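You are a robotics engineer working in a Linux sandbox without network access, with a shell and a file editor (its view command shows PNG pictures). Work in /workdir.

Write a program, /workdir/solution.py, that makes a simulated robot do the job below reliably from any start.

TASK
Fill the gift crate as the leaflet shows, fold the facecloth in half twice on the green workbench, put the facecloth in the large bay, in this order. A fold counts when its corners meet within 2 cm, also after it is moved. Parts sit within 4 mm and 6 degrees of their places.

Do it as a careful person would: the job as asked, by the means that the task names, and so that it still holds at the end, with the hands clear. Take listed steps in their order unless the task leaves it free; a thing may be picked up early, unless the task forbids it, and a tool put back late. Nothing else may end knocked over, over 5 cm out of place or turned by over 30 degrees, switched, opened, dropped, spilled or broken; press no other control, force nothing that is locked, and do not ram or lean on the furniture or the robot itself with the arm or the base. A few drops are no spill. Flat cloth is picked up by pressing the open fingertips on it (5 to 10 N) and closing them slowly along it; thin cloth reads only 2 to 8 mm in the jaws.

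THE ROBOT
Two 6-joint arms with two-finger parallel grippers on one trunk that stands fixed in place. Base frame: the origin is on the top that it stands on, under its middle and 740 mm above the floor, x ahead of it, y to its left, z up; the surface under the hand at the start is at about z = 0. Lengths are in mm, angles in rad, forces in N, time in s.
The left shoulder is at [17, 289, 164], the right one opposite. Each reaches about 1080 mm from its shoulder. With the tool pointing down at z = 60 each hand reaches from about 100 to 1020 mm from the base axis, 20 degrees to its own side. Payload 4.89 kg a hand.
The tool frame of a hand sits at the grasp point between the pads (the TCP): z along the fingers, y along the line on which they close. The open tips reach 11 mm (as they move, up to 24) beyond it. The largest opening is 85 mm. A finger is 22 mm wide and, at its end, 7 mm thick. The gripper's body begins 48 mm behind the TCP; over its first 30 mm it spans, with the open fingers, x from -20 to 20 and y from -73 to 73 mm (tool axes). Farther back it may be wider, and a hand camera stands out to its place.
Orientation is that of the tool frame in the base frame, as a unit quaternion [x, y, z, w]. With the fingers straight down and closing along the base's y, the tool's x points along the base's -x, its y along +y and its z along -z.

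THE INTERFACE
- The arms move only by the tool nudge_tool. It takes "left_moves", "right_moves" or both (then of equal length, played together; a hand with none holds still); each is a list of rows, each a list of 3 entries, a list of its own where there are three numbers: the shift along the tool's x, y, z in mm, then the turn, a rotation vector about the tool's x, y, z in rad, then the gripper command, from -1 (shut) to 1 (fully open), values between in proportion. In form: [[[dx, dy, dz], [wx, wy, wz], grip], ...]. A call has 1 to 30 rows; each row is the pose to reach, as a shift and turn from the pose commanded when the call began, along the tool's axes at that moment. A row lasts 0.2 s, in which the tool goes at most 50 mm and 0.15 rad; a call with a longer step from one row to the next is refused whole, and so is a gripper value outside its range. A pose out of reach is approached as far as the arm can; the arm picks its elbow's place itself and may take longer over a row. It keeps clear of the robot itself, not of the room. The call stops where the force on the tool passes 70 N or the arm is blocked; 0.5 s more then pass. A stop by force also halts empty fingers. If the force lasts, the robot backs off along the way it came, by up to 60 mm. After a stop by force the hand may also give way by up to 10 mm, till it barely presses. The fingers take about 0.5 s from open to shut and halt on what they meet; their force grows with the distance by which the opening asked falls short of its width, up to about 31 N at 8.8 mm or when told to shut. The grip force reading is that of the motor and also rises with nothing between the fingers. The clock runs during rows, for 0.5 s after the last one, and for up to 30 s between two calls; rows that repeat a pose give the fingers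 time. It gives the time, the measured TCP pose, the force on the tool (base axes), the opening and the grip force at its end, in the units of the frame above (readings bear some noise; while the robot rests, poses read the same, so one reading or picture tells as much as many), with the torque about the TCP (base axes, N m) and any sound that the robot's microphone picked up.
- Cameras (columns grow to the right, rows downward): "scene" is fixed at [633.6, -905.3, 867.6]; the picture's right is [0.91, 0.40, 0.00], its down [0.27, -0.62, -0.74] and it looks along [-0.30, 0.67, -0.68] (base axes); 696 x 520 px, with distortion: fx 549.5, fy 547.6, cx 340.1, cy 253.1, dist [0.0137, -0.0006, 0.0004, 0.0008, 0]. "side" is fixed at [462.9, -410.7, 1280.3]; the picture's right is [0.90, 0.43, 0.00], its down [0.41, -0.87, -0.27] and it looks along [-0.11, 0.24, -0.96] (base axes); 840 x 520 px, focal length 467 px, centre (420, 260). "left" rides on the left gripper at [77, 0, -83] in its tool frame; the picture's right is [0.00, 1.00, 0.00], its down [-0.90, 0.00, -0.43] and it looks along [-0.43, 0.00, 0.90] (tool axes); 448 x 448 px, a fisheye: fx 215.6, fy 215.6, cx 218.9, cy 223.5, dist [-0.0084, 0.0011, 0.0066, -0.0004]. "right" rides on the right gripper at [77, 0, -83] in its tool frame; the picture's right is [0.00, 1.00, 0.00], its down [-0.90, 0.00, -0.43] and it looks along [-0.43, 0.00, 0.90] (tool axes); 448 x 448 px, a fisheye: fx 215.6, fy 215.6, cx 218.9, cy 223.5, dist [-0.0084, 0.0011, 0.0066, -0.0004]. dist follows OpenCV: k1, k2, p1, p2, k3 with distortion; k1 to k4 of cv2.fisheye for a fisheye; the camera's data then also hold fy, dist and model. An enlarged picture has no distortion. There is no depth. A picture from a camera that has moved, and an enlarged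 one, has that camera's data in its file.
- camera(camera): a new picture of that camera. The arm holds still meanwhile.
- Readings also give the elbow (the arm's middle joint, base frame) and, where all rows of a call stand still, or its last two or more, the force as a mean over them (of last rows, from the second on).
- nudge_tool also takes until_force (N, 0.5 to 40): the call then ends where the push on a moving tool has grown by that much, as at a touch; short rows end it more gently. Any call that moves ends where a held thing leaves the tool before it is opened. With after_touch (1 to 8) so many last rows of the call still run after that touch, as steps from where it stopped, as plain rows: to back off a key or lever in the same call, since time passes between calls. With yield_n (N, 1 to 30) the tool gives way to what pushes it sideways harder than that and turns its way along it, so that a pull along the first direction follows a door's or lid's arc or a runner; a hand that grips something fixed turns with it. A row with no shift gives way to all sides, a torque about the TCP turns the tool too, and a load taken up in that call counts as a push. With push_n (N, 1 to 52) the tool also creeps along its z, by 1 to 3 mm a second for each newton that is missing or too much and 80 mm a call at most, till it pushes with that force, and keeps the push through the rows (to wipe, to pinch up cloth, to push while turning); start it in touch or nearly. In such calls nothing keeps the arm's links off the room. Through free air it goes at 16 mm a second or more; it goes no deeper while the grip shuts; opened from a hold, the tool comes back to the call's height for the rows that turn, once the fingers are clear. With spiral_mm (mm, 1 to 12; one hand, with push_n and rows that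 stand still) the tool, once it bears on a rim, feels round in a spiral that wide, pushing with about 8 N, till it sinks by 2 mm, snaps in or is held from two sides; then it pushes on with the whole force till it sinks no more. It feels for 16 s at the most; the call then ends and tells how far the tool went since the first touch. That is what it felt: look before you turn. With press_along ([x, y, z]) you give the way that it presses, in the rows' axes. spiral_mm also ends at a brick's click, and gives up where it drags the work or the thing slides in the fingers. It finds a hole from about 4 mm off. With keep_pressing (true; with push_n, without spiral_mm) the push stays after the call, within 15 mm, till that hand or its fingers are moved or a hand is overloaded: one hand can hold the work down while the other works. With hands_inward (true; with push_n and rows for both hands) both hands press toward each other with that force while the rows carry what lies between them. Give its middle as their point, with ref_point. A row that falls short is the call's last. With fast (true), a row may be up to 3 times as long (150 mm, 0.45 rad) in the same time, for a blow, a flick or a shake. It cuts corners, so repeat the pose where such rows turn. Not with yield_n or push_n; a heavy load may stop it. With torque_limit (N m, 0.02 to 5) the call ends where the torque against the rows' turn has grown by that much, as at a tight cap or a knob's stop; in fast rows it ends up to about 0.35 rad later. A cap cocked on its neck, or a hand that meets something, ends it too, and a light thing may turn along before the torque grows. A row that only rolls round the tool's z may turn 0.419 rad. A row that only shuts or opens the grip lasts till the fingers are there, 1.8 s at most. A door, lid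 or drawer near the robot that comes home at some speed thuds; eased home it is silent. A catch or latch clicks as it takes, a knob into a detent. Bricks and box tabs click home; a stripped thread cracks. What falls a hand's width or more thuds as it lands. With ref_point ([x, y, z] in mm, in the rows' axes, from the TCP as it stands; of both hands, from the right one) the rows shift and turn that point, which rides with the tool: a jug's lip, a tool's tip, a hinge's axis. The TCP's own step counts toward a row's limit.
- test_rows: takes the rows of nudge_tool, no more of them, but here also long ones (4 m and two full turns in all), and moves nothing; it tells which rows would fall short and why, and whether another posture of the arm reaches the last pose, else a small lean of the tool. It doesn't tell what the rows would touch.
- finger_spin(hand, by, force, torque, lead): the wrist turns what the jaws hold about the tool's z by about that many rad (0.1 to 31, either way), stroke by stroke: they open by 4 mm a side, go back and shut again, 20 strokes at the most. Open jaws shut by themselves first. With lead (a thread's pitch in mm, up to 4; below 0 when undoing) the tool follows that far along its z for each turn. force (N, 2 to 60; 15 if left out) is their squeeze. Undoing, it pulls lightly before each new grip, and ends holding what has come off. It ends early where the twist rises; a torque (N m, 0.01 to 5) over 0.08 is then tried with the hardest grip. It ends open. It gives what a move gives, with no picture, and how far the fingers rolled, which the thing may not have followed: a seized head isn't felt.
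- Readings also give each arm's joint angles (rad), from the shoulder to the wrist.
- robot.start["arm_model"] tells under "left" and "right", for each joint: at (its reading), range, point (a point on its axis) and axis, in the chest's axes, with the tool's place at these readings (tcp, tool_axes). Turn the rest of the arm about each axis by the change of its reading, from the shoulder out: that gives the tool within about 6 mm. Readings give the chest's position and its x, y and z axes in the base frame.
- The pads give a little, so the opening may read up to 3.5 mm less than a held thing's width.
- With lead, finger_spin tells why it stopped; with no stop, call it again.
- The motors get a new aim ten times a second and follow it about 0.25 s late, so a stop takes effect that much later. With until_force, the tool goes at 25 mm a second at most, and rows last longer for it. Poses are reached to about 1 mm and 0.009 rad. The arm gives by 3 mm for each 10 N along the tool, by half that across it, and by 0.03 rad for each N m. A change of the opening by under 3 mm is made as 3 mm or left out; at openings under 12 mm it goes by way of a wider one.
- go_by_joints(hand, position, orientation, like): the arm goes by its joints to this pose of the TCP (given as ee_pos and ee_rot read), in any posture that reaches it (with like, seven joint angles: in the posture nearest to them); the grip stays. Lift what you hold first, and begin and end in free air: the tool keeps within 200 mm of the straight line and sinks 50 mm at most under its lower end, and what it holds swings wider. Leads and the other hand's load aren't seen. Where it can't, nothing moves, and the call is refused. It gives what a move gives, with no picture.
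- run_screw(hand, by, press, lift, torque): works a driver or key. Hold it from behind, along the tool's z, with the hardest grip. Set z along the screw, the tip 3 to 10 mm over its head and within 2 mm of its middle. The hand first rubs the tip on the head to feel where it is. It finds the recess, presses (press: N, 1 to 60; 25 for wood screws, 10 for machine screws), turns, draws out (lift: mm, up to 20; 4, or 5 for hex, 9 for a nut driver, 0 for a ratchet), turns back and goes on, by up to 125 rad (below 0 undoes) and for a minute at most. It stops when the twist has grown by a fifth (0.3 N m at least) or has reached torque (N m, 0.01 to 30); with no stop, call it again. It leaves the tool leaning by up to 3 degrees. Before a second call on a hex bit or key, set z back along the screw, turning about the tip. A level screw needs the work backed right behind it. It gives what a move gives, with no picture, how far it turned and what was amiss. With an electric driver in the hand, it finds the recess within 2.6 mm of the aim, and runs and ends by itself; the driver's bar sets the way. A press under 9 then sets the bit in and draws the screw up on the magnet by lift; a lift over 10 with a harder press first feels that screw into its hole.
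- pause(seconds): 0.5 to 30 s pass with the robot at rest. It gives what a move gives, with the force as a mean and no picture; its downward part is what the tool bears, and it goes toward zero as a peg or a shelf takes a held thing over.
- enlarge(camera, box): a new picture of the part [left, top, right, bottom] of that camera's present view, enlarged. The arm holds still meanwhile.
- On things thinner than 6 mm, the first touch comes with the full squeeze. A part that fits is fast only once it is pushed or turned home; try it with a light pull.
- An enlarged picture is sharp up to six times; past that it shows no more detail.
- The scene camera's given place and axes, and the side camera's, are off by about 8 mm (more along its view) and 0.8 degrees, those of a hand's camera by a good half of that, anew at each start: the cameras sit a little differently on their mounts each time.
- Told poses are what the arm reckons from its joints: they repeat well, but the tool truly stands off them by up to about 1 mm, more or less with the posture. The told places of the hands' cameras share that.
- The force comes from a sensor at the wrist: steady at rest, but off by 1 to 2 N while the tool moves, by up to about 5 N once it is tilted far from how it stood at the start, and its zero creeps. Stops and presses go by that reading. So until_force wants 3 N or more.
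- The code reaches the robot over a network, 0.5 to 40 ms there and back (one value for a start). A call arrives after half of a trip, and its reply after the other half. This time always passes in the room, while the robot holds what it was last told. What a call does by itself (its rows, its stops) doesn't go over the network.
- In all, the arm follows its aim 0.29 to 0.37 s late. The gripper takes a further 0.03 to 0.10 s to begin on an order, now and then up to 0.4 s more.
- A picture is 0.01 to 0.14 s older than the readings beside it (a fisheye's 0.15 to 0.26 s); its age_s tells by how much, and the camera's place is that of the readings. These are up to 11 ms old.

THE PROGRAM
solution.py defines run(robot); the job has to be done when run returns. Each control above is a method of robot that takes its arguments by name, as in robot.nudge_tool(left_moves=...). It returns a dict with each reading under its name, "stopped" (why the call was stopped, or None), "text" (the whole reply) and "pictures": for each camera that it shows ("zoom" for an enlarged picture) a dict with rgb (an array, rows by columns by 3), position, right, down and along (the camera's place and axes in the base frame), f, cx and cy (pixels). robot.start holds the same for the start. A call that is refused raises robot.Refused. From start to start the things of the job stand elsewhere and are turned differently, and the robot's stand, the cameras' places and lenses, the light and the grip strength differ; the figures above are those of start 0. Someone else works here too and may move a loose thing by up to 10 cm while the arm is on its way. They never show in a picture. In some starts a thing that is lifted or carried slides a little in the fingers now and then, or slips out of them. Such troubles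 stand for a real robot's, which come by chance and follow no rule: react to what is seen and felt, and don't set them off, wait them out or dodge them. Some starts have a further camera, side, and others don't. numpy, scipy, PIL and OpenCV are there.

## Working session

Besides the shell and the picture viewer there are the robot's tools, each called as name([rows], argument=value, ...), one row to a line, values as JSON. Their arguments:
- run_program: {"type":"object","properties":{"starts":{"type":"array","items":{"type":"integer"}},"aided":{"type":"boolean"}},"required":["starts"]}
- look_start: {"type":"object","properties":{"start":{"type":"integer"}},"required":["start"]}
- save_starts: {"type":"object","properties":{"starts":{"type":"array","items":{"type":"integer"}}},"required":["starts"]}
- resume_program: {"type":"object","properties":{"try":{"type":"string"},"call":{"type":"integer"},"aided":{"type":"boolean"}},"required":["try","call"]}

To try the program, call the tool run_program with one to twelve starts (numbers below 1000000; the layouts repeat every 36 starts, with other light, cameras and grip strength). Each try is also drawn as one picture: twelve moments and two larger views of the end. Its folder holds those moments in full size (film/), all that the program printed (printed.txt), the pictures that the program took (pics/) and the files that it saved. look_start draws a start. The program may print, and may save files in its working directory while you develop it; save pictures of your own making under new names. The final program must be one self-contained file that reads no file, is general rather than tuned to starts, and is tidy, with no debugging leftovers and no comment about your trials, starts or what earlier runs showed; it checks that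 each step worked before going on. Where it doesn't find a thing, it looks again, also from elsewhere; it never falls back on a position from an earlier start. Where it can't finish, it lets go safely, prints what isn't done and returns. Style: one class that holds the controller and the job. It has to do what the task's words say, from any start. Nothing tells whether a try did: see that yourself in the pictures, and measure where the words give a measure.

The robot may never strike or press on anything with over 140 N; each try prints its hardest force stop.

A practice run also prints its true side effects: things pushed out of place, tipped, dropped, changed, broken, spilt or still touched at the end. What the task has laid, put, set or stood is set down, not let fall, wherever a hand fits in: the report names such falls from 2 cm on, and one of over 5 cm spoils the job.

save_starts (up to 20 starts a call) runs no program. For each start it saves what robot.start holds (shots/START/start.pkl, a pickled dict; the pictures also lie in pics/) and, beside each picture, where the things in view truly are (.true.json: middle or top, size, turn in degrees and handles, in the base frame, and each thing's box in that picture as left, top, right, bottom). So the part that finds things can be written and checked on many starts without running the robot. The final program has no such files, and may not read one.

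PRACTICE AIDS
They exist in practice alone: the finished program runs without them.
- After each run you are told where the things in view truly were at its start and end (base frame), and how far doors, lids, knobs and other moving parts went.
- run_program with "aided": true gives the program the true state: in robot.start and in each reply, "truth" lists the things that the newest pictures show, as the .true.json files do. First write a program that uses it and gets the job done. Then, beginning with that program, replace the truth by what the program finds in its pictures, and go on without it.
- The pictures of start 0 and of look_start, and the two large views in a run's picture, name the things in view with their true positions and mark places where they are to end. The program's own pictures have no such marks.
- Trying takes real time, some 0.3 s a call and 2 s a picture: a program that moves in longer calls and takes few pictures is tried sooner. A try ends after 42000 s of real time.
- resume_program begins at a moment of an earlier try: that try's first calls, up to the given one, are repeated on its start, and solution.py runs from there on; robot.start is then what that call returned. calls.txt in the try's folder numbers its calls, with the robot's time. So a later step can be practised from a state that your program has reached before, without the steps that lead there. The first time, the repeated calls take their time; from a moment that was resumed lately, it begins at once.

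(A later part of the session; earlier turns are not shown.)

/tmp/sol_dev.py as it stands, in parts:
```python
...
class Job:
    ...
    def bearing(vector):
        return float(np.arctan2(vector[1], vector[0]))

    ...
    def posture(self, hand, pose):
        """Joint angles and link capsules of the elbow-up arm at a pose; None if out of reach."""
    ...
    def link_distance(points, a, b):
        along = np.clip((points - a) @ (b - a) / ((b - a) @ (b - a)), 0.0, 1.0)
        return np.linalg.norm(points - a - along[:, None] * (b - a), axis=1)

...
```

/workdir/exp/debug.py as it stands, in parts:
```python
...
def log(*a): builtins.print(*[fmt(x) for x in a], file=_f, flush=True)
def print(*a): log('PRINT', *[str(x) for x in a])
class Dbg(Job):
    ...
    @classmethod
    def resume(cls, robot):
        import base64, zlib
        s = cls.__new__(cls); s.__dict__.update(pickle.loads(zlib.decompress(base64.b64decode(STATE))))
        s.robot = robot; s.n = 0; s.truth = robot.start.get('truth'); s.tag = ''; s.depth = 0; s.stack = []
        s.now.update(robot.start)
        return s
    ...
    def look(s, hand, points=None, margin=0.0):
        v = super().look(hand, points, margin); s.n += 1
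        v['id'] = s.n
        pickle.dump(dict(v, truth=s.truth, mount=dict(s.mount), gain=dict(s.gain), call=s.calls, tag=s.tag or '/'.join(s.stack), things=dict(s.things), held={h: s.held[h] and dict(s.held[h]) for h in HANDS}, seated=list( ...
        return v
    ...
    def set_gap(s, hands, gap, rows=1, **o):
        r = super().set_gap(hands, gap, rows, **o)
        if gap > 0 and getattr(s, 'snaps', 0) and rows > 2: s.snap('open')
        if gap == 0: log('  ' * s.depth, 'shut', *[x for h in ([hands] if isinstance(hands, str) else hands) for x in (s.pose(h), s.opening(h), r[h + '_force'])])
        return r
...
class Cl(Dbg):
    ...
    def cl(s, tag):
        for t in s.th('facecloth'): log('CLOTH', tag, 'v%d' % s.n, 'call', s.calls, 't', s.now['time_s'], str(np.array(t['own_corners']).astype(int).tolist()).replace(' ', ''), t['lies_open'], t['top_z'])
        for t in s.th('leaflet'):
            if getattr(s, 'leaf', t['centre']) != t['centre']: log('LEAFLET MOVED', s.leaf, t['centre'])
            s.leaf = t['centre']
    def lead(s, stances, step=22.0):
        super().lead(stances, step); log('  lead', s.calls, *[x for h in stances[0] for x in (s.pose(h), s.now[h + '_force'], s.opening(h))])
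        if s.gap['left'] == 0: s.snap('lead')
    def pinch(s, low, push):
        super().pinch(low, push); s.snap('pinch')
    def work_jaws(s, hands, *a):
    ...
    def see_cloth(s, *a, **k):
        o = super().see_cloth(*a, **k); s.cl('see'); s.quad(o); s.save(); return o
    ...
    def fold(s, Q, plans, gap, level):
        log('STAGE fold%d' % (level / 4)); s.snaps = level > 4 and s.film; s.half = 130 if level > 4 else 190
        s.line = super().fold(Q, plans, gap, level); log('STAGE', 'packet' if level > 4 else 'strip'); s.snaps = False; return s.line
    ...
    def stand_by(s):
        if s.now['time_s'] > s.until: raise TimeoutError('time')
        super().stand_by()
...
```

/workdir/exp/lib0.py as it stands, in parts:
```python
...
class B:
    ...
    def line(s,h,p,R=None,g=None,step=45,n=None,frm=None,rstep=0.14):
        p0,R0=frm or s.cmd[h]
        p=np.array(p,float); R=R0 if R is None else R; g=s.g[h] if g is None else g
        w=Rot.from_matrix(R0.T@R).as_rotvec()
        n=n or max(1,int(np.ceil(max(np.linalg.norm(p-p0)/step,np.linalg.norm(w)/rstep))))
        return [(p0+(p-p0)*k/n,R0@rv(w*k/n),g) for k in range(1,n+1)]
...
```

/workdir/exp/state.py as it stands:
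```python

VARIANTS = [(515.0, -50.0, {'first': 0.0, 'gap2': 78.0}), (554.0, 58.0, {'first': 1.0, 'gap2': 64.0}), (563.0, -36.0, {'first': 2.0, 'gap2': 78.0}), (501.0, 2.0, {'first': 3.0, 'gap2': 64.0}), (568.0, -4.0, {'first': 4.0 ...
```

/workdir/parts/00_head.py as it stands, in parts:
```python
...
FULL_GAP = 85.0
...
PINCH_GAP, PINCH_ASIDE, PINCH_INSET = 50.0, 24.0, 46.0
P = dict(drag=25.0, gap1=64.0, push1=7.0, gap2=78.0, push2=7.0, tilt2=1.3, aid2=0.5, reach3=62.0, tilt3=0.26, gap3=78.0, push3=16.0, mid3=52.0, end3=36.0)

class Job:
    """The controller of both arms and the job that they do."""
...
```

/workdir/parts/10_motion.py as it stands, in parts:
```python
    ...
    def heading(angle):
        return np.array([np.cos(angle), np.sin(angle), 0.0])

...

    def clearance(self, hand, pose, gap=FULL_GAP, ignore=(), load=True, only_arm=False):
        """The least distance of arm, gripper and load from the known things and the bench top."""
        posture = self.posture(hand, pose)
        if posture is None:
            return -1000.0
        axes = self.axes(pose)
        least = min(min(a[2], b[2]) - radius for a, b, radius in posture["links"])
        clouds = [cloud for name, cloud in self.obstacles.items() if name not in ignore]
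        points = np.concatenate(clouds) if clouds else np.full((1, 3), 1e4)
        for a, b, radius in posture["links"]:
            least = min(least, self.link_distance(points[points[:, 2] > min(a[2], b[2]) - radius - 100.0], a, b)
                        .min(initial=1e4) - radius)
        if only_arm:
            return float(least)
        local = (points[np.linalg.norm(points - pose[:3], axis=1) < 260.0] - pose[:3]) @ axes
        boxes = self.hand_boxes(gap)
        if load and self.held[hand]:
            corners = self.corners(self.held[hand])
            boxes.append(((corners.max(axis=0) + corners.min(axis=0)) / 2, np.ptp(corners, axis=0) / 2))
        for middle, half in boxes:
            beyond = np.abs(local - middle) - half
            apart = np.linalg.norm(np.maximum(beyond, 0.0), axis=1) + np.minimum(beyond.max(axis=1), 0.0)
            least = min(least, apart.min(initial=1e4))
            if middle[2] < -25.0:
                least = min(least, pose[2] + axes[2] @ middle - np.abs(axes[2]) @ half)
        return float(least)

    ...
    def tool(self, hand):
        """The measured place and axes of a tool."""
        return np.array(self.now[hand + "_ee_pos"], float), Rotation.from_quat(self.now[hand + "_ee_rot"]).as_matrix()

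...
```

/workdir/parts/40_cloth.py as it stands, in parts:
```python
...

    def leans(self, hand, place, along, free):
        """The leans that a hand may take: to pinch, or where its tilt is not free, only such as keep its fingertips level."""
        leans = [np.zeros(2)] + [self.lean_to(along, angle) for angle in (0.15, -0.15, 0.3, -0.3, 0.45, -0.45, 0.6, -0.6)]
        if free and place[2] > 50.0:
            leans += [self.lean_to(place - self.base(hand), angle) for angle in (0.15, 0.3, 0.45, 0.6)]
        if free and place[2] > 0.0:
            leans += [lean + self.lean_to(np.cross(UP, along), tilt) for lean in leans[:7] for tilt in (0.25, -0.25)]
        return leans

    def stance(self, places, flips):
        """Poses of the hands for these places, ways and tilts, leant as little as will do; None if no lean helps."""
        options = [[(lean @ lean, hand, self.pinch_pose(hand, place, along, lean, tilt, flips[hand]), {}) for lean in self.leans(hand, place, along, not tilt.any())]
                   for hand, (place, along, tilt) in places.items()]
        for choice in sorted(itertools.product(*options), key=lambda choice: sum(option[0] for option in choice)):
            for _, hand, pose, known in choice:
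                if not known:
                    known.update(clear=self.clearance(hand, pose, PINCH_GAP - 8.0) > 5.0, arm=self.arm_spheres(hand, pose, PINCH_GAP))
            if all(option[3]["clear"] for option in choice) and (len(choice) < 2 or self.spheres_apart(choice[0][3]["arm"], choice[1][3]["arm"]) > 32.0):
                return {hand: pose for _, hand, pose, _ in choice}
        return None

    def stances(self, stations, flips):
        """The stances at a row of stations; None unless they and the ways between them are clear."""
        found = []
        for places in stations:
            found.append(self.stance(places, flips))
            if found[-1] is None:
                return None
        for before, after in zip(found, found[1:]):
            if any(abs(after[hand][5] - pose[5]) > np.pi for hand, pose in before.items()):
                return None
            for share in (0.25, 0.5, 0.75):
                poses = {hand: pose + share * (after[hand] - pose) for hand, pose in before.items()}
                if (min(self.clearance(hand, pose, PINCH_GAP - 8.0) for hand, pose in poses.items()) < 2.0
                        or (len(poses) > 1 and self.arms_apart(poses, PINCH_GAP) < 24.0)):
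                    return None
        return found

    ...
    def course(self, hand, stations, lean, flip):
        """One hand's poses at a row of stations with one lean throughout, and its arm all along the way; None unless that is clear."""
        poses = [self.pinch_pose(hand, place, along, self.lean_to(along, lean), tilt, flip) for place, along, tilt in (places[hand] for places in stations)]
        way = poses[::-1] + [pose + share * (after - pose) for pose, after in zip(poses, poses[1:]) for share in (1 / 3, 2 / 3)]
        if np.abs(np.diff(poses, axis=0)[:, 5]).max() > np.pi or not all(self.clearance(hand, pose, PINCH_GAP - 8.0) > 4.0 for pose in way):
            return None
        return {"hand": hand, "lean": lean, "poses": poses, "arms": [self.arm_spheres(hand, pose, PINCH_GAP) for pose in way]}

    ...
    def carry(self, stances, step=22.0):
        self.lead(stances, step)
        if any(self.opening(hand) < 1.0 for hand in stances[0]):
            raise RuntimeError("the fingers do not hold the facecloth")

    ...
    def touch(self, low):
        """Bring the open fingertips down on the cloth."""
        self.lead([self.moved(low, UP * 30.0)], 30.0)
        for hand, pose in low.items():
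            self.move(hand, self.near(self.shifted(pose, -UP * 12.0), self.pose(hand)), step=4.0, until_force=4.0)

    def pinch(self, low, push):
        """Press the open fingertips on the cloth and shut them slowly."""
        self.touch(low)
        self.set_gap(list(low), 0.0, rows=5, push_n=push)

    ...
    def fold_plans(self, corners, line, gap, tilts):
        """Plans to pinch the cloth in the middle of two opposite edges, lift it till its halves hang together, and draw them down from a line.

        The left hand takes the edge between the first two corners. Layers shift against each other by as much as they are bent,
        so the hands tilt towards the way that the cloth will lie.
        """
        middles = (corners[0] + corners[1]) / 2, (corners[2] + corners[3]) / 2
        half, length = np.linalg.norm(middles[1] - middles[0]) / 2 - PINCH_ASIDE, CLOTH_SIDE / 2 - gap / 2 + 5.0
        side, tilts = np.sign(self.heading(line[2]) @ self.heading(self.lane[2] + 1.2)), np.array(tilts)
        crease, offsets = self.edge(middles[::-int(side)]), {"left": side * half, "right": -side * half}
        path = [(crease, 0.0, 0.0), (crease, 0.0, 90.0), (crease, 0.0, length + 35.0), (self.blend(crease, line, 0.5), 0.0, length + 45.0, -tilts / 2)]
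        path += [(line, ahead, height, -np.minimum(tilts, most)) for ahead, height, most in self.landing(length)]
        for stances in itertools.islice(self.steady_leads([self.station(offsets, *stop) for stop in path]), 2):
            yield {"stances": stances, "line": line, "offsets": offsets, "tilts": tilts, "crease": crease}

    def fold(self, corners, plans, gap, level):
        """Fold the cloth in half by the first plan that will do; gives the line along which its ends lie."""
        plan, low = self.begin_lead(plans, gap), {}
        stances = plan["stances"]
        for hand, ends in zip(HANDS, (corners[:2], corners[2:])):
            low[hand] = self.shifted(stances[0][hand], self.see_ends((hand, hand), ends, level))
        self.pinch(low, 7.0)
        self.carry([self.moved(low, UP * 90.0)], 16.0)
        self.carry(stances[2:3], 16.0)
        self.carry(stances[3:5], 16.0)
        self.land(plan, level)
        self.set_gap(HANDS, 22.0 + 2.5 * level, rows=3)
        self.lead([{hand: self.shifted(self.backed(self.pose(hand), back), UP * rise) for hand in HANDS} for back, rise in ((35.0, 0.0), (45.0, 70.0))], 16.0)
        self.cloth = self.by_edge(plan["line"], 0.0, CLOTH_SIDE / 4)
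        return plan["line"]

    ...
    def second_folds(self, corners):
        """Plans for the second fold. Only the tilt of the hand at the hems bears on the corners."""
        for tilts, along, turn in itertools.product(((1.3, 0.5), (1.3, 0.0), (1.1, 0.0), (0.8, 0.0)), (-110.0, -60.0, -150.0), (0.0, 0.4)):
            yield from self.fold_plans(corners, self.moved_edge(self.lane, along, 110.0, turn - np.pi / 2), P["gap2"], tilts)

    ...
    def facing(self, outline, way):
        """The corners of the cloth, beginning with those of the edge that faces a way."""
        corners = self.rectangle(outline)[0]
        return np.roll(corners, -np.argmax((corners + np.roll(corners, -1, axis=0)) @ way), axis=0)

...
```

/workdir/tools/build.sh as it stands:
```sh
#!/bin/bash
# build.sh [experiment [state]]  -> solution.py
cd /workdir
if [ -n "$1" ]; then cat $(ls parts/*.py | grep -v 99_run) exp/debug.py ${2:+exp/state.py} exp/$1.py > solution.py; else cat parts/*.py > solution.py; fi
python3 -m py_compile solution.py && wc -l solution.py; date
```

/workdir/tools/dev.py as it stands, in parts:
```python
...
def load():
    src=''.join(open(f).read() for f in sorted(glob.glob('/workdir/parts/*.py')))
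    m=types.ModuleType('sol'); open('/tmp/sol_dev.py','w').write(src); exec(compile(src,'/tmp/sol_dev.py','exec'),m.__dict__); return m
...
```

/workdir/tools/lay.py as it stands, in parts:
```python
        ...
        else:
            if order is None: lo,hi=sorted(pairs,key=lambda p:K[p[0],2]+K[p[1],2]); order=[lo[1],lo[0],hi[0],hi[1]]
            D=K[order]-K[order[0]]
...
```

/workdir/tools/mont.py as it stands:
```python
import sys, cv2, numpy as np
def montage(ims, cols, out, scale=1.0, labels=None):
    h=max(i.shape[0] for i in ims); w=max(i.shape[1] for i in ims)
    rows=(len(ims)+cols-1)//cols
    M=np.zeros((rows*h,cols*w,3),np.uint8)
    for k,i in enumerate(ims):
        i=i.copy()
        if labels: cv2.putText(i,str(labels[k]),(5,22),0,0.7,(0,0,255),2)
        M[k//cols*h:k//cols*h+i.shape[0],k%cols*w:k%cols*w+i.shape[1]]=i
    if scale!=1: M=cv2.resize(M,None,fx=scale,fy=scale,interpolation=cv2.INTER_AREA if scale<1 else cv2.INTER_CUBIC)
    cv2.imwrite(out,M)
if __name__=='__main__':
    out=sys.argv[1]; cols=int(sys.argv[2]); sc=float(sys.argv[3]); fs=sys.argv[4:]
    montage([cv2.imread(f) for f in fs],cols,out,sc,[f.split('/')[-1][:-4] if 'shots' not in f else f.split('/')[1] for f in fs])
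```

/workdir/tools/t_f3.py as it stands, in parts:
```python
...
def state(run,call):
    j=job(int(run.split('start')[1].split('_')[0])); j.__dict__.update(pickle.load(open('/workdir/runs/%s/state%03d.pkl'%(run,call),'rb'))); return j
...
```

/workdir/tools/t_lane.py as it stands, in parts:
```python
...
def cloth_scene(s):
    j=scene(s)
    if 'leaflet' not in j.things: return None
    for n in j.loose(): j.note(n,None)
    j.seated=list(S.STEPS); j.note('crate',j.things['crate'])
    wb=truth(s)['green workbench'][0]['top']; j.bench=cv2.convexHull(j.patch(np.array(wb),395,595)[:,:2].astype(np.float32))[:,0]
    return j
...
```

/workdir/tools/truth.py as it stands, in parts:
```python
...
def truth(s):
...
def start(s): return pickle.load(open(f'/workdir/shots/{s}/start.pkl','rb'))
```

```bash
cd /workdir; sed -i 's/order=\[lo\[1\],lo\[0\],hi\[0\],hi\[1\]\]/order=[lo[0],lo[1],hi[1],hi[0]]/' tools/lay.py; for s in 4 9 11 12 14 22 29; do echo -n "$s: "; awk '/STAGE fold2/{f=1} f&&/shut|lead/{print}' runs/042_start$s/log.txt | head -22 | sed -E 's/\[[^]]*\]//g' | awk '{printf "%s/%s ", $(NF-1), $NF}'; echo; done; for s in 0 12 17; do echo -n "040 $s: "; awk '/STAGE fold2/{f=1} f&&/shut|lead/{print}' runs/040_start$s/log.txt | head -7 | sed -E 's/\[[^]]*\]//g' | awk '{printf "%s/%s ", $(NF-1), $NF}'; echo; done; ls runs/042_start9/*.jpg | tr '\n' ' '; rm -f view/a.png; python3 tools/mont.py view/a.png 4 0.6 runs/042_start9/snap0[5-8]*.jpg runs/040_start12/snap2[0-3]*.jpg
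```

```text
4: 63.9/63.9 12.0/10.3 11.5/9.9 11.5/9.9 11.3/9.2 11.3/9.2 11.3/9.2 10.8/9.2 11.3/9.2 11.3/9.2 11.3/9.2 10.8/9.2 11.3/9.2 42.1/42.3 128/49.9 132/3.7 0.24/177.0 134/3.7 0.29/50.0 138/34.5 50.4/50.4 7.1/15.6 
9: 64.4/64.0 8.8/8.4 8.4/8.4 8.4/8.4 7.6/7.6 8.0/7.6 7.6/7.6 7.6/7.6 7.1/7.6 7.1/7.6 6.9/7.6 6.4/7.6 4.8/7.6 4.3/7.6 4.3/7.6 4.3/7.6 4.3/7.6 4.3/7.6 4.3/7.6 4.3/7.6 4.3/7.6 42.4/42.0 
11: 64.0/64.4 8.8/9.2 8.8/8.8 8.8/8.8 7.2/8.4 7.2/8.4 6.8/8.4 6.4/8.4 6.0/8.4 5.6/8.4 5.2/8.4 4.8/8.4 4.8/8.4 4.8/8.4 4.8/8.4 4.8/8.4 4.8/8.4 4.8/8.4 4.8/8.4 4.8/8.4 4.8/8.4 42.0/42.4 
12: 64.4/64.0 8.4/8.4 8.0/8.4 8.0/8.4 8.0/7.6 7.6/7.6 7.2/7.6 7.2/7.6 6.8/7.6 6.8/7.6 6.4/7.6 6.4/7.6 6.4/7.6 6.0/7.6 6.0/7.6 6.0/7.6 5.6/7.6 5.2/7.6 4.8/7.6 4.8/7.6 4.8/7.6 42.0/42.0 
14: 78.0/78.8 16.4/12.7 16.1/11.7 16.1/11.7 8.8/11.2 8.3/11.2 8.3/11.2 8.1/11.2 7.5/11.2 7.5/11.2 7.3/11.2 6.8/11.2 6.8/11.2 6.5/11.2 6.0/11.2 5.7/11.2 5.7/11.2 5.7/11.2 5.7/11.2 5.7/11.2 5.7/11.2 42.1/42.4 
22: 78.1/78.4 10.2/12.8 9.6/11.5 9.6/11.5 9.3/11.2 9.3/11.2 9.3/11.2 9.3/11.2 9.3/11.2 9.0/11.2 9.0/11.2 9.0/11.2 8.3/11.2 8.3/11.2 8.0/11.2 8.0/11.2 7.7/11.2 7.7/11.2 7.0/11.2 6.7/11.2 6.7/11.2 41.6/41.9 
29: 77.9/78.3 15.6/9.5 15.2/9.1 15.2/9.1 9.1/8.7 9.1/8.7 8.7/8.7 8.7/8.7 8.4/8.7 8.4/8.7 8.4/8.7 8.0/8.7 8.0/8.7 7.6/8.7 7.2/8.7 6.8/8.7 5.3/8.7 5.3/8.7 5.3/8.7 5.3/8.7 5.3/8.7 42.2/42.6 
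040 0: 63.9/63.9 9.2/8.5 9.2/8.5 0.28/114.0 9.2/8.2 0.09/185.0 8.8/7.1 
040 12: 78.0/78.4 11.6/9.2 10.8/8.4 0.26/116.0 10.8/8.4 0.11/178.0 10.0/8.0 
040 17: 78.0/78.4 9.0/9.4 8.6/9.0 0.29/111.0 8.6/9.0 0.12/178.0 8.2/8.6 
runs/042_start9/snap01_layb.jpg runs/042_start9/snap02_layd.jpg runs/042_start9/snap03_layf.jpg runs/042_start9/snap04_laya.jpg runs/042_start9/snap05_layd.jpg runs/042_start9/snap06_laye.jpg runs/042_start9/snap07_layf.jpg runs/042_start9/snap08_layh.jpg runs/042_start9/snap09_laya.jpg runs/042_start9/snap10_layb.jpg runs/042_start9/snap11_layc.jpg runs/042_start9/snap12_layb.jpg runs/042_start9/snap13_jaws.jpg runs/042_start9/snap14_lead.jpg runs/042_start9/snap15_lead.jpg runs/042_start9/snap16_open.jpg 
```

View /workdir/view/a.png

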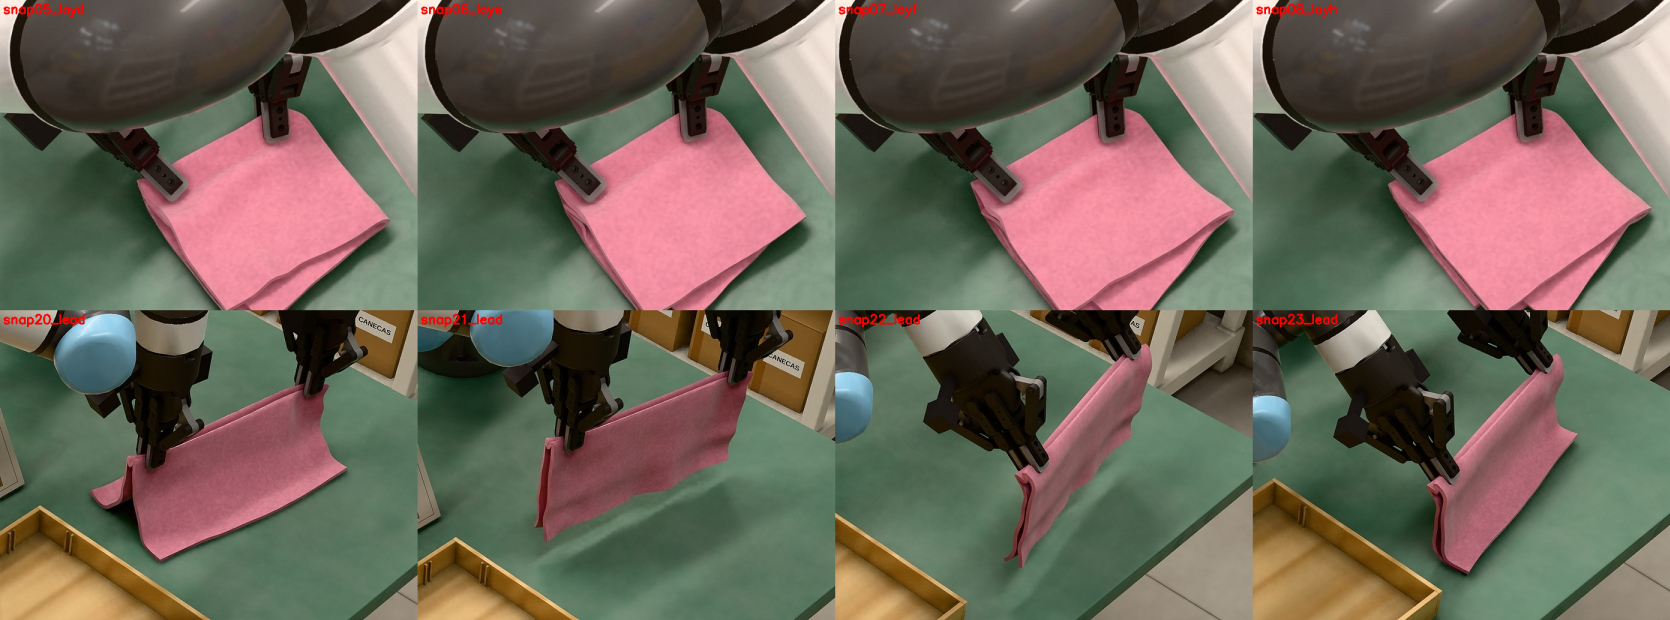

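```bash
cd /workdir
sed -n '146,153p' runs/040_start12/calls.txt | cut -c1-150; for s in 9 12 22 4; do grep -A2 "STAGE strip" runs/042_start$s/log.txt | grep "CLOTH see" | cut -c1-40; done; for s in 22 15; do grep -A2 "STAGE strip" runs/040_start$s/log.txt | grep "CLOTH see" | cut -c1-40; done; grep -B12 -m1 "LEAFLET MOVED" runs/042_start9/log.txt | cut -c1-170; grep -B3 "STOP.*blocked" runs/042_start15/log.txt | cut -c1-200;  grep -h "SHORT" runs/042_start17/log.txt | cut -c1-300
```

```text
146 297.0 s nudge_tool
147 300.9 s nudge_tool
148 300.9 s enlarge
149 308.0 s nudge_tool
150 313.3 s nudge_tool
151 313.3 s enlarge
152 313.4 s enlarge
153 313.4 s enlarge
CLOTH see v22 call 115 t 279.5 [[614,208
CLOTH see v25 call 150 t 386.6 [[593,166
CLOTH see v27 call 185 t 481.9 [[587,145
CLOTH see v23 call 96 t 235.8 [[633,245,
CLOTH see v26 call 110 t 225.5 [[583,148
CLOTH see v23 call 147 t 333.0 [[629,229
REPORT ends [[300.46, 230.31, 0.0], [587.68, 174.55, 0.0]] [[0.88, 0.25, 0.0], [5.88, 7.62, 0.0]]
CLOTH report v21 call 91 t 219.1 [[593,178,3],[637,473,7],[354,514,3],[301,230,3]] 0.99 13.0
  lead 92 [486.1, 457.5, 49.8, 0.59, -0.11, -1.76] [0.4, -1.9, 1.3] 64.0 [451.8, 226.5, 54.9, 0.15, -0.03, 1.39] [0.4, -0.4, 0.1] 64.0
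 STOP 93  the force on the tool changed by as much as was a [487.1, 456.9, 23.7, 0.59, -0.11, -1.76] [0.4, -2.0, 3.3]
 STOP 94  the force on the tool changed by as much as was a [451.7, 226.5, 22.6, 0.15, -0.03, 1.39] [-0.3, -0.7, 2.5]
 shut [487.8, 456.0, 28.1, 0.59, -0.12, -1.76] 6.4 [3.9, -1.6, 7.5] [451.3, 226.9, 28.0, 0.15, -0.03, 1.38] 7.1 [1.7, 1.1, 6.9]
  lead 96 [485.7, 457.0, 106.0, 0.59, -0.1, -1.76] [0.7, -2.8, -0.6] 6.4 [451.2, 225.9, 109.6, 0.15, -0.03, 1.38] [0.3, 0.0, -0.2] 7.1
  lead 97 [492.3, 452.7, 178.8, 0.59, -0.11, -1.76] [0.8, -2.9, -0.7] 6.4 [448.1, 222.6, 181.8, 0.15, -0.03, 1.38] [0.2, -0.2, -0.7] 7.1
  lead 98 [571.4, 462.0, 181.3, 0.79, -0.55, -1.12] [-0.6, -3.8, 0.6] 6.4 [615.4, 231.3, 183.8, 0.32, -0.74, 1.83] [1.2, 1.5, -0.7] 7.1
  lead 99 [631.3, 474.0, 182.1, 0.79, -0.55, -1.11] [-0.1, -2.8, 0.2] 6.4 [674.1, 243.7, 184.4, 0.32, -0.74, 1.83] [1.0, 0.3, -1.3] 7.1
  lead 100 [434.0, 434.6, 38.5, 0.79, -0.55, -1.11] [1.0, -2.8, 1.2] 6.4 [478.5, 204.8, 41.8, 0.32, -0.75, 1.83] [1.8, 0.8, -0.2] 7.1
CLOTH snap layb v21 call 101 t 245.1 [[613,206,9],[559,497,14],[554,496,4],[609,206,3]] 0.45 36.0
LEAFLET MOVED [198.0, -50.0, 133.0] [192.0, -51.0, 133.0]
  lead 80 [521.5, 475.5, 179.5, 0.44, -0.1, -1.8] [0.1, -0.2, -0.7] 7.8 [466.0, 243.9, 181.5, 0.15, -0.03, -1.81] [0.2, 1.9, -0.3] 4.1
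  lead 81 [589.9, 473.7, 183.6, 0.64, -0.62, -1.17] [0.2, 2.0, 0.3] 4.4 [634.9, 240.5, 186.0, 0.32, -0.74, -1.3] [-0.5, 0.4, -0.1] 4.1
  lead 82 [648.6, 485.7, 183.2, 0.63, -0.63, -1.18] [0.5, 2.5, 0.1] 4.4 [694.1, 252.9, 184.7, 0.32, -0.75, -1.31] [-0.6, 0.2, 0.3] 4.1
 STOP 83  the arm was blocked (forearm on something outside [454.0, 445.7, 45.9, 0.64, -0.63, -1.17] [0.7, 2.1, 0.2] [501.3, 212.8, 48.4, 0.32, -0.75, -1.31] [-0.7, -0.1, 0.4]
SHORT 127 right hand out of reach, approached as far as the arm can: row 3 (row 3: the arm would meet the other arm; short by 10.0 mm and 0.0 rad) [490.7, 374.5, 66.9, -0.46, -0.67, -2.03] [399.0, 137.3, 59.4, -0.31, -0.74, 1.17]
```

```bash
cd /workdir/tools; cat > t_hit.py <<'EOF'
from t_lane import *
import pickle
for s,call,p in ((9,115,[478.5,204.8,41.8,.32,-.75,1.83]),(15,None,[501.3,212.8,48.4,.32,-.75,-1.31])):
    j=cloth_scene(s); p=np.array(p); po=j.posture('right',p); print(s,po['joints'])
    st=pickle.load(open(sorted(glob.glob('/workdir/runs/042_start%d/state0[5-9]*.pkl'%s))[0],'rb'))
    print(j.things['leaflet']['place'],j.bearing(j.things['leaflet']['axes'][:,0]),st['things']['leaflet']['place'],j.bearing(st['things']['leaflet']['axes'][:,0]))
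    for a,b,r in po['links']:
        print(a.round(),b.round(),r,{(n if isinstance(n,str) else n[0]):round(j.link_distance(c,a,b).min()-r) for n,c in st['obstacles'].items() if j.link_distance(c,a,b).min()-r<45})
print(truth(9)['gift set leaflet'])
EOF
python3 t_hit.py; rm -f ../view/a.png; python3 mont.py ../view/a.png 2 1 ../runs/042_start9/snap01_layb.jpg ../runs/042_start15/film/*0[67]*
```

```text
9 [ 0.92  0.79  0.    1.75  3.29  1.94 -1.06]
[198. -50.   0.] 0.05235987755982996 [186.44 -50.87  -0.  ] 0.035872959014351245
[ -50. -336.  164.] [134. -96. 463.] 59.0 {}
[ -65. -324.  164.] [  60. -420.  164.] 62.0 {}
[127. -91. 463.] [ 222. -164.  463.] 57.0 {}
[ 238. -176.  463.] [373.   0. 140.] 41.0 {'teal': 23, 'orange': 10}
[389. -12. 140.] [268.  80. 140.] 43.0 {'leaflet': 14, 'teal': 8, 'orange': 6, 'purple': 43}
[267.  72. 133.] [321. 141. 214.] 43.0 {'leaflet': 9}
[303. 130. 221.] [401. 172. 121.] 42.0 {'blue': 30}
[437. 101. 101.] [395. 169. 127.] 26.0 {'crate': 38, 'long': 35, 'short': 40, 'purple': 33, 'blue': 3}
15 [0.9  0.8  0.   1.69 3.25 1.92 2.07]
[222. -44.   0.] 0.10471975511965993 [208.42 -46.98   0.  ] 0.07475358228856879
[ -48. -334.  164.] [143. -95. 459.] 59.0 {}
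[ -63. -321.  164.] [  60. -420.  164.] 62.0 {}
[136. -89. 459.] [ 230. -164.  459.] 57.0 {}
[ 246. -177.  459.] [393.   7. 146.] 41.0 {'teal': 36, 'orange': 30}
[408.  -5. 146.] [290.  90. 146.] 43.0 {'leaflet': 21, 'teal': 19, 'orange': 21}
[289.  81. 139.] [344. 149. 221.] 43.0 {'leaflet': 17}
[326. 138. 228.] [424. 180. 127.] 42.0 {'blue': 30}
[412. 261. 124.] [418. 177. 134.] 26.0 {}
[{'name': 'gift set leaflet', 'centre': [198.0, -50.0, 133.0], 'size': [420.0, 193.0, 265.0], 'yaw': 93.0, 'tilt': 0, 'foot_top_z': [0.0, 265.0], 'box': [246, -21, 444, 101]}]
```

```bash
cd /workdir; for s in 0 4 8 9 10 11 12 14 15 17 22 29; do grep "note.*leaflet" runs/042_start$s/log.txt | tail -1 | sed 's/.*leaflet@//' | cut -c1-130; done; grep -n "leaflet" parts/25_fit.py parts/27_find.py | cut -c1-220; sed -n '/def edges/,/def /p' parts/25_fit.py | head -50
```

```text
[207.2, -107.1, 0.0] z[0.0, 0.0, 1.0] yaw-11.5 sup0.61 TRUE [212.0, -105.0, 133.0] yaw 80.0 tilt 0
[231.0, 34.2, -0.0] z[0.0, 0.0, 1.0] yaw-8.6 sup0.61
[205.2, -114.5, 0.0] z[0.0, 0.0, 1.0] yaw-4.9 sup0.66 TRUE [212.0, -115.0, 133.0] yaw 86.0 tilt 0
[186.4, -50.9, -0.0] z[0.0, 0.0, 1.0] yaw2.1 sup0.61
[224.2, -20.4, 0.0] z[0.0, 0.0, 1.0] yaw-19.8 sup0.64 TRUE [227.0, -20.0, 133.0] yaw 71.0 tilt 0
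[185.4, -118.9, 0.0] z[0.0, 0.0, 1.0] yaw5.9 sup0.65 TRUE [188.0, -118.0, 133.0] yaw 96.0 tilt 0
[188.6, -68.8, 0.0] z[0.0, 0.0, 1.0] yaw-3.0 sup0.68 TRUE [197.0, -71.0, 133.0] yaw 88.0 tilt 0
[185.2, -69.7, 0.0] z[0.0, 0.0, 1.0] yaw-2.1 sup0.70 TRUE [190.0, -69.0, 133.0] yaw 88.0 tilt 0
[208.4, -47.0, 0.0] z[0.0, 0.0, 1.0] yaw4.3 sup0.51 TRUE [222.0, -44.0, 133.0] yaw 96.0 tilt 0
[261.8, -195.6, -0.0] z[0.0, 0.0, 1.0] yaw2.3 sup0.64 TRUE [268.0, -194.0, 133.0] yaw 93.0 tilt 0
[215.3, -110.2, 0.0] z[0.0, 0.0, 1.0] yaw-7.8 sup0.65 TRUE [223.0, -109.0, 133.0] yaw 83.0 tilt 0
[214.4, -129.1, 0.0] z[0.0, 0.0, 1.0] yaw5.9 sup0.67 TRUE [221.0, -127.0, 133.0] yaw 96.0 tilt 0
parts/25_fit.py:56:        if kind == "leaflet":
parts/27_find.py:30:    def find_leaflet(self, views):
parts/27_find.py:41:        return self.search_level("leaflet", views, ((60.0, 400.0), (-330.0, 260.0)), probes)
parts/27_find.py:92:        """Whether a part could be where it seems to be: on the bench, and not just drawn on the leaflet."""
parts/27_find.py:94:                and not self.inside(self.things["leaflet"], thing["place"] * [1.0, 1.0, 0.0] + UP * 20.0, -2.0))
```

View /workdir/start0/pics/000_scene.png

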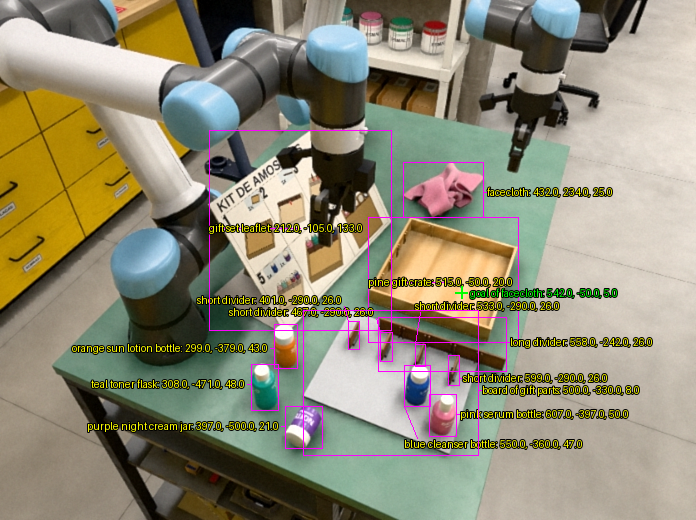

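```bash
cd /workdir; python3 - <<'EOF'
p='parts/10_motion.py'; s=open(p).read()
s=s.replace('''    def clearance(self, hand, pose, gap=FULL_GAP, ignore=(), load=True, only_arm=False):
        """The least distance of arm, gripper and load from the known things and the bench top."""''','''    def clearance(self, hand, pose, gap=FULL_GAP, ignore=(), load=True, only_arm=False, spare=0.0):
        """The least distance of arm, gripper and load from the known things and the bench top; the arm may keep some to spare."""''')
s=s.replace('''        for a, b, radius in posture["links"]:
            least = min(least, self.link_distance(points[points[:, 2] > min(a[2], b[2]) - radius - 100.0], a, b)
                        .min(initial=1e4) - radius)''','''        for number, (a, b, radius) in enumerate(posture["links"]):
            nearest = self.link_distance(points[points[:, 2] > min(a[2], b[2]) - radius - 100.0], a, b).min(initial=1e4)
            least = min(least, nearest - radius - (spare if number > 2 else 0.0))''')
open(p,'w').write(s)
p='parts/40_cloth.py'; s=open(p).read()
s=s.replace("self.clearance(hand, pose, PINCH_GAP - 8.0) > 5.0","self.cloth_room(hand, pose) > 5.0").replace("self.clearance(hand, pose, PINCH_GAP - 8.0) for","self.cloth_room(hand, pose) for").replace("self.clearance(hand, pose, PINCH_GAP - 8.0) > 4.0","self.cloth_room(hand, pose) > 4.0")
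s=s.replace('''    def leans(self, hand''','''    def cloth_room(self, hand, pose):
        """The clearance of a hand that works the cloth; its wrist, which lies low when it tilts, keeps well off the things."""
        return self.clearance(hand, pose, PINCH_GAP - 8.0, spare=20.0)

    def leans(self, hand''')
s=s.replace('''    def pinch(self, low, push):
        """Press the open fingertips on the cloth and shut them slowly."""
        self.touch(low)
        self.set_gap(list(low), 0.0, rows=5, push_n=push)''','''    def pinch(self, low, push, grip=0.0):
        """Press the open fingertips on the cloth and shut them slowly."""
        self.touch(low)
        self.set_gap(list(low), grip, rows=5, push_n=push)''')
s=s.replace('''        half, length = np.linalg.norm(middles[1] - middles[0]) / 2 - PINCH_ASIDE, CLOTH''','''        half, length = np.linalg.norm(middles[1] - middles[0]) / 2, CLOTH''')
s=s.replace('''{"left": side * half, "right": -side * half}
        path = [(crease''','''{"left": side * (half - (P["aside2"] if half < 100 else PINCH_ASIDE)), "right": -side * (half - (P["aside3"] if half < 100 else PINCH_ASIDE))}
        path = [(crease''')
s=s.replace("self.pinch(low, 7.0)\n        self.carry([self.moved","self.pinch(low, P['push2'] if level > 4 else 7.0, P['grip2'] if level > 4 else 0.0)\n        self.carry([self.moved")
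s=s.replace("((1.3, 0.5), (1.3, 0.0), (1.1, 0.0), (0.8, 0.0))","((P['tilt2'], P['aid2']), (P['tilt2'], 0.0), (1.1, 0.0), (0.8, 0.0))")
open(p,'w').write(s)
p='parts/00_head.py'; s=open(p).read()
s=s.replace("P = dict(","P = dict(aside2=24.0, aside3=24.0, grip2=0.0, ")
open(p,'w').write(s)
p='exp/debug.py'; s=open(p).read()
s=s.replace("def pinch(s, low, push):\n        super().pinch(low, push)","def pinch(s, low, *a):\n        super().pinch(low, *a)")
s=s.replace("if s.gap['left'] == 0: s.snap('lead')","if s.gap['left'] < 30: s.snap('lead')")
s=s.replace("""    def resume(cls, robot):
        import base64, zlib
""","""    def resume(cls, robot):
        import base64, zlib
        _, STATE, par = min(STATES, key=lambda v: abs(v[0] - robot.start['time_s'])); P.update(par); log('PARAM', str(par))
""")
open(p,'w').write(s)
EOF
cat > tools/res.py <<'EOF'
# res.py run:statecall[:resumecall][:k=v,k=v] ...  -> exp/state.py (chosen by the time of the resumed call)
import sys,pickle,zlib,base64,os,numpy as np
sys.path.insert(0,'/workdir/tools')
from truth import start
out=[]
for a in sys.argv[1:]:
    f=a.split(':'); run='/workdir/runs/'+f[0]; calls=[int(x) for x in f[1:] if x.isdigit()]; par={k:float(v) for x in f[1:] if '=' in x for k,v in (y.split('=') for y in x.split(','))}
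    st=pickle.load(open(run+'/state%03d.pkl'%calls[0],'rb'))
    s0=pickle.load(open(run+'/start.pkl','rb')) if os.path.exists(run+'/start.pkl') else start(int(run.split('start')[1].split('_')[0]))
    st['start']={'arm_model':s0['arm_model'],'pictures':{h:dict(s0['pictures'][h],rgb=np.zeros((448,448,3),np.uint8)) for h in ('left','right')}}
    st['calls']=calls[-1]; t=[float(l.split()[1]) for l in open(run+'/calls.txt') if l.split()[0]==str(calls[-1])][0]
    out.append((t,base64.b64encode(zlib.compress(pickle.dumps(st))).decode(),par))
open('/workdir/exp/state.py','w').write('\nSTATES = %r\n'%out)
EOF
cat > exp/c17.py <<'EOF'

class Ex(Cl):
    def snap(s, tag):
        if s.snaps:
            super().snap(tag); h = 'left'; p, A = s.tool(h)
            v = Job.look(s, h, [p + 10 * A[:, 2], p + 70 * A[:, 2]], 45.0); cv2.imwrite('hand%02d_%s.jpg' % (s.k, tag), v['rgb'][:, :, ::-1])
def run(robot):
    s = Ex.resume(robot); s.film = True
    try:
        log('LINE', s.line[2]); log('STAGE strip'); s.stand_by(); o = s.see_cloth(level=8.0); Q = s.facing(o, -s.heading(s.line[2] + np.pi / 2))
        s.fold(Q, s.second_folds(Q), P['gap2'], 8.0); s.cl('see')
    except Exception: log(traceback.format_exc())
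    log('END', s.calls, s.now['time_s'])
EOF
python3 tools/res.py 040_start12:148:grip2=20 040_start17:102:aside2=42,aside3=18 040_start22:110:grip2=16,aside2=42,aside3=18; tools/build.sh c17 state
```

```text
2125 solution.py
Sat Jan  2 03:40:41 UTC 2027
```

resume_program(try="040_start12", call=148, aided=true)

```text
start 12: the program ran to its end; ended at 333 s after 25 calls; force stops 0; side effects: none; picture: runs/043_start12/film.png
truly, at the start (base frame, mm): pine gift crate middle [494.0, -37.0, 20.0], turned 90.0 degrees; long divider middle [666.0, -150.0, 18.0], turned 87.0 degrees; short divider middle [599.0, -290.0, 26.0], turned 90.0 degrees; short divider middle [533.0, -290.0, 26.0], turned 90.0 degrees; short divider middle [467.0, -290.0, 26.0], turned 90.0 degrees; short divider middle [401.0, -290.0, 26.0], turned 90.0 degrees; pink serum bottle middle [271.0, -334.0, 42.0], turned -158.0 degrees; teal toner flask middle [483.0, -362.0, 56.0], turned -149.0 degrees; orange sun lotion bottle middle [497.0, -503.0, 43.0], turned 52.0 degrees; purple night cream jar middle [222.0, -421.0, 28.0], turned -55.0 degrees; blue cleanser bottle middle [550.0, -360.0, 47.0], turned -180.0 degrees; facecloth middle [453.0, 342.0, 25.0], its own corners [[407.0, 288.0, 3.0], [499.0, 324.0, 3.0], [508.0, 479.0, 3.0], [377.0, 290.0, 3.0]], 28% lying open; green workbench top [300.0, 30.0, 0.0], turned 90.0 degrees; large bay top [521.0, -37.0, 5.0], turned 90.0 degrees; board of gift parts middle [500.0, -330.0, 8.0], turned 90.0 degrees; gift set leaflet middle [197.0, -71.0, 133.0], turned 88.0 degrees
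truly, at the end (base frame, mm): pine gift crate middle [494.0, -37.0, 20.0], turned 90.0 degrees; long divider middle [666.0, -150.0, 18.0], turned 87.0 degrees; short divider middle [599.0, -290.0, 26.0], turned 90.0 degrees; short divider middle [533.0, -290.0, 26.0], turned 90.0 degrees; short divider middle [467.0, -290.0, 26.0], turned 90.0 degrees; short divider middle [401.0, -290.0, 26.0], turned 90.0 degrees; pink serum bottle middle [271.0, -334.0, 42.0], turned -158.0 degrees; teal toner flask middle [483.0, -362.0, 56.0], turned -149.0 degrees; orange sun lotion bottle middle [497.0, -503.0, 43.0], turned 52.0 degrees; purple night cream jar middle [222.0, -421.0, 28.0], turned -55.0 degrees; blue cleanser bottle middle [550.0, -360.0, 47.0], turned -180.0 degrees; facecloth middle [307.0, 232.0, 77.0], its own corners [[380.0, 235.0, 3.0], [282.0, 233.0, 2.0], [314.0, 215.0, 3.0], [317.0, 225.0, 4.0]], 18% lying open; green workbench top [300.0, 30.0, 0.0], turned 90.0 degrees; large bay top [521.0, -37.0, 5.0], turned 90.0 degrees; gift set leaflet middle [197.0, -71.0, 133.0], turned 88.0 degrees
```

resume_program(try="040_start17", call=102, aided=true)

```text
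start 17: the program ran to its end; ended at 252 s after 31 calls; force stops 0; side effects: none; picture: runs/044_start17/film.png
truly, at the start (base frame, mm): pine gift crate middle [562.0, -142.0, 20.0], turned 87.0 degrees; long divider middle [476.0, -608.0, 18.0], turned 162.0 degrees; short divider middle [649.0, -390.0, 26.0], turned 90.0 degrees; short divider middle [583.0, -390.0, 26.0], turned 90.0 degrees; short divider middle [517.0, -390.0, 26.0], turned 90.0 degrees; short divider middle [451.0, -390.0, 26.0], turned 90.0 degrees; pink serum bottle middle [319.0, -455.0, 42.0], turned 150.0 degrees; teal toner flask middle [669.0, -625.0, 48.0], turned -161.0 degrees; orange sun lotion bottle middle [658.0, -450.0, 51.0], turned -174.0 degrees; purple night cream jar middle [500.0, -460.0, 36.0], turned 180.0 degrees; blue cleanser bottle middle [600.0, -460.0, 47.0], turned 180.0 degrees; facecloth middle [530.0, 206.0, 24.0], its own corners [[522.0, 131.0, 3.0], [588.0, 218.0, 3.0], [510.0, 361.0, 3.0], [496.0, 124.0, 3.0]], 30% lying open; green workbench top [350.0, -70.0, 0.0], turned 90.0 degrees; large bay top [589.0, -143.0, 5.0], turned 87.0 degrees; board of gift parts middle [550.0, -430.0, 8.0], turned 90.0 degrees; gift set leaflet middle [268.0, -194.0, 133.0], turned 93.0 degrees
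truly, at the end (base frame, mm): pine gift crate middle [562.0, -142.0, 20.0], turned 87.0 degrees; long divider middle [476.0, -608.0, 18.0], turned 162.0 degrees; short divider middle [649.0, -390.0, 26.0], turned 90.0 degrees; short divider middle [583.0, -390.0, 26.0], turned 90.0 degrees; short divider middle [517.0, -390.0, 26.0], turned 90.0 degrees; short divider middle [451.0, -390.0, 26.0], turned 90.0 degrees; pink serum bottle middle [319.0, -455.0, 42.0], turned 150.0 degrees; teal toner flask middle [669.0, -625.0, 48.0], turned -161.0 degrees; orange sun lotion bottle middle [658.0, -450.0, 51.0], turned -174.0 degrees; purple night cream jar middle [500.0, -460.0, 36.0], turned 180.0 degrees; blue cleanser bottle middle [600.0, -460.0, 47.0], turned 180.0 degrees; facecloth middle [432.0, 213.0, 14.0], its own corners [[401.0, 305.0, 3.0], [411.0, 308.0, 22.0], [371.0, 300.0, 11.0], [395.0, 301.0, 8.0]], 28% lying open; green workbench top [350.0, -70.0, 0.0], turned 90.0 degrees; large bay top [589.0, -143.0, 5.0], turned 87.0 degrees; gift set leaflet middle [268.0, -194.0, 133.0], turned 93.0 degrees
```

```bash
cd /workdir; ls -d runs/04[3-9]*
```

```text
runs/043_start12
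runs/044_start17
```

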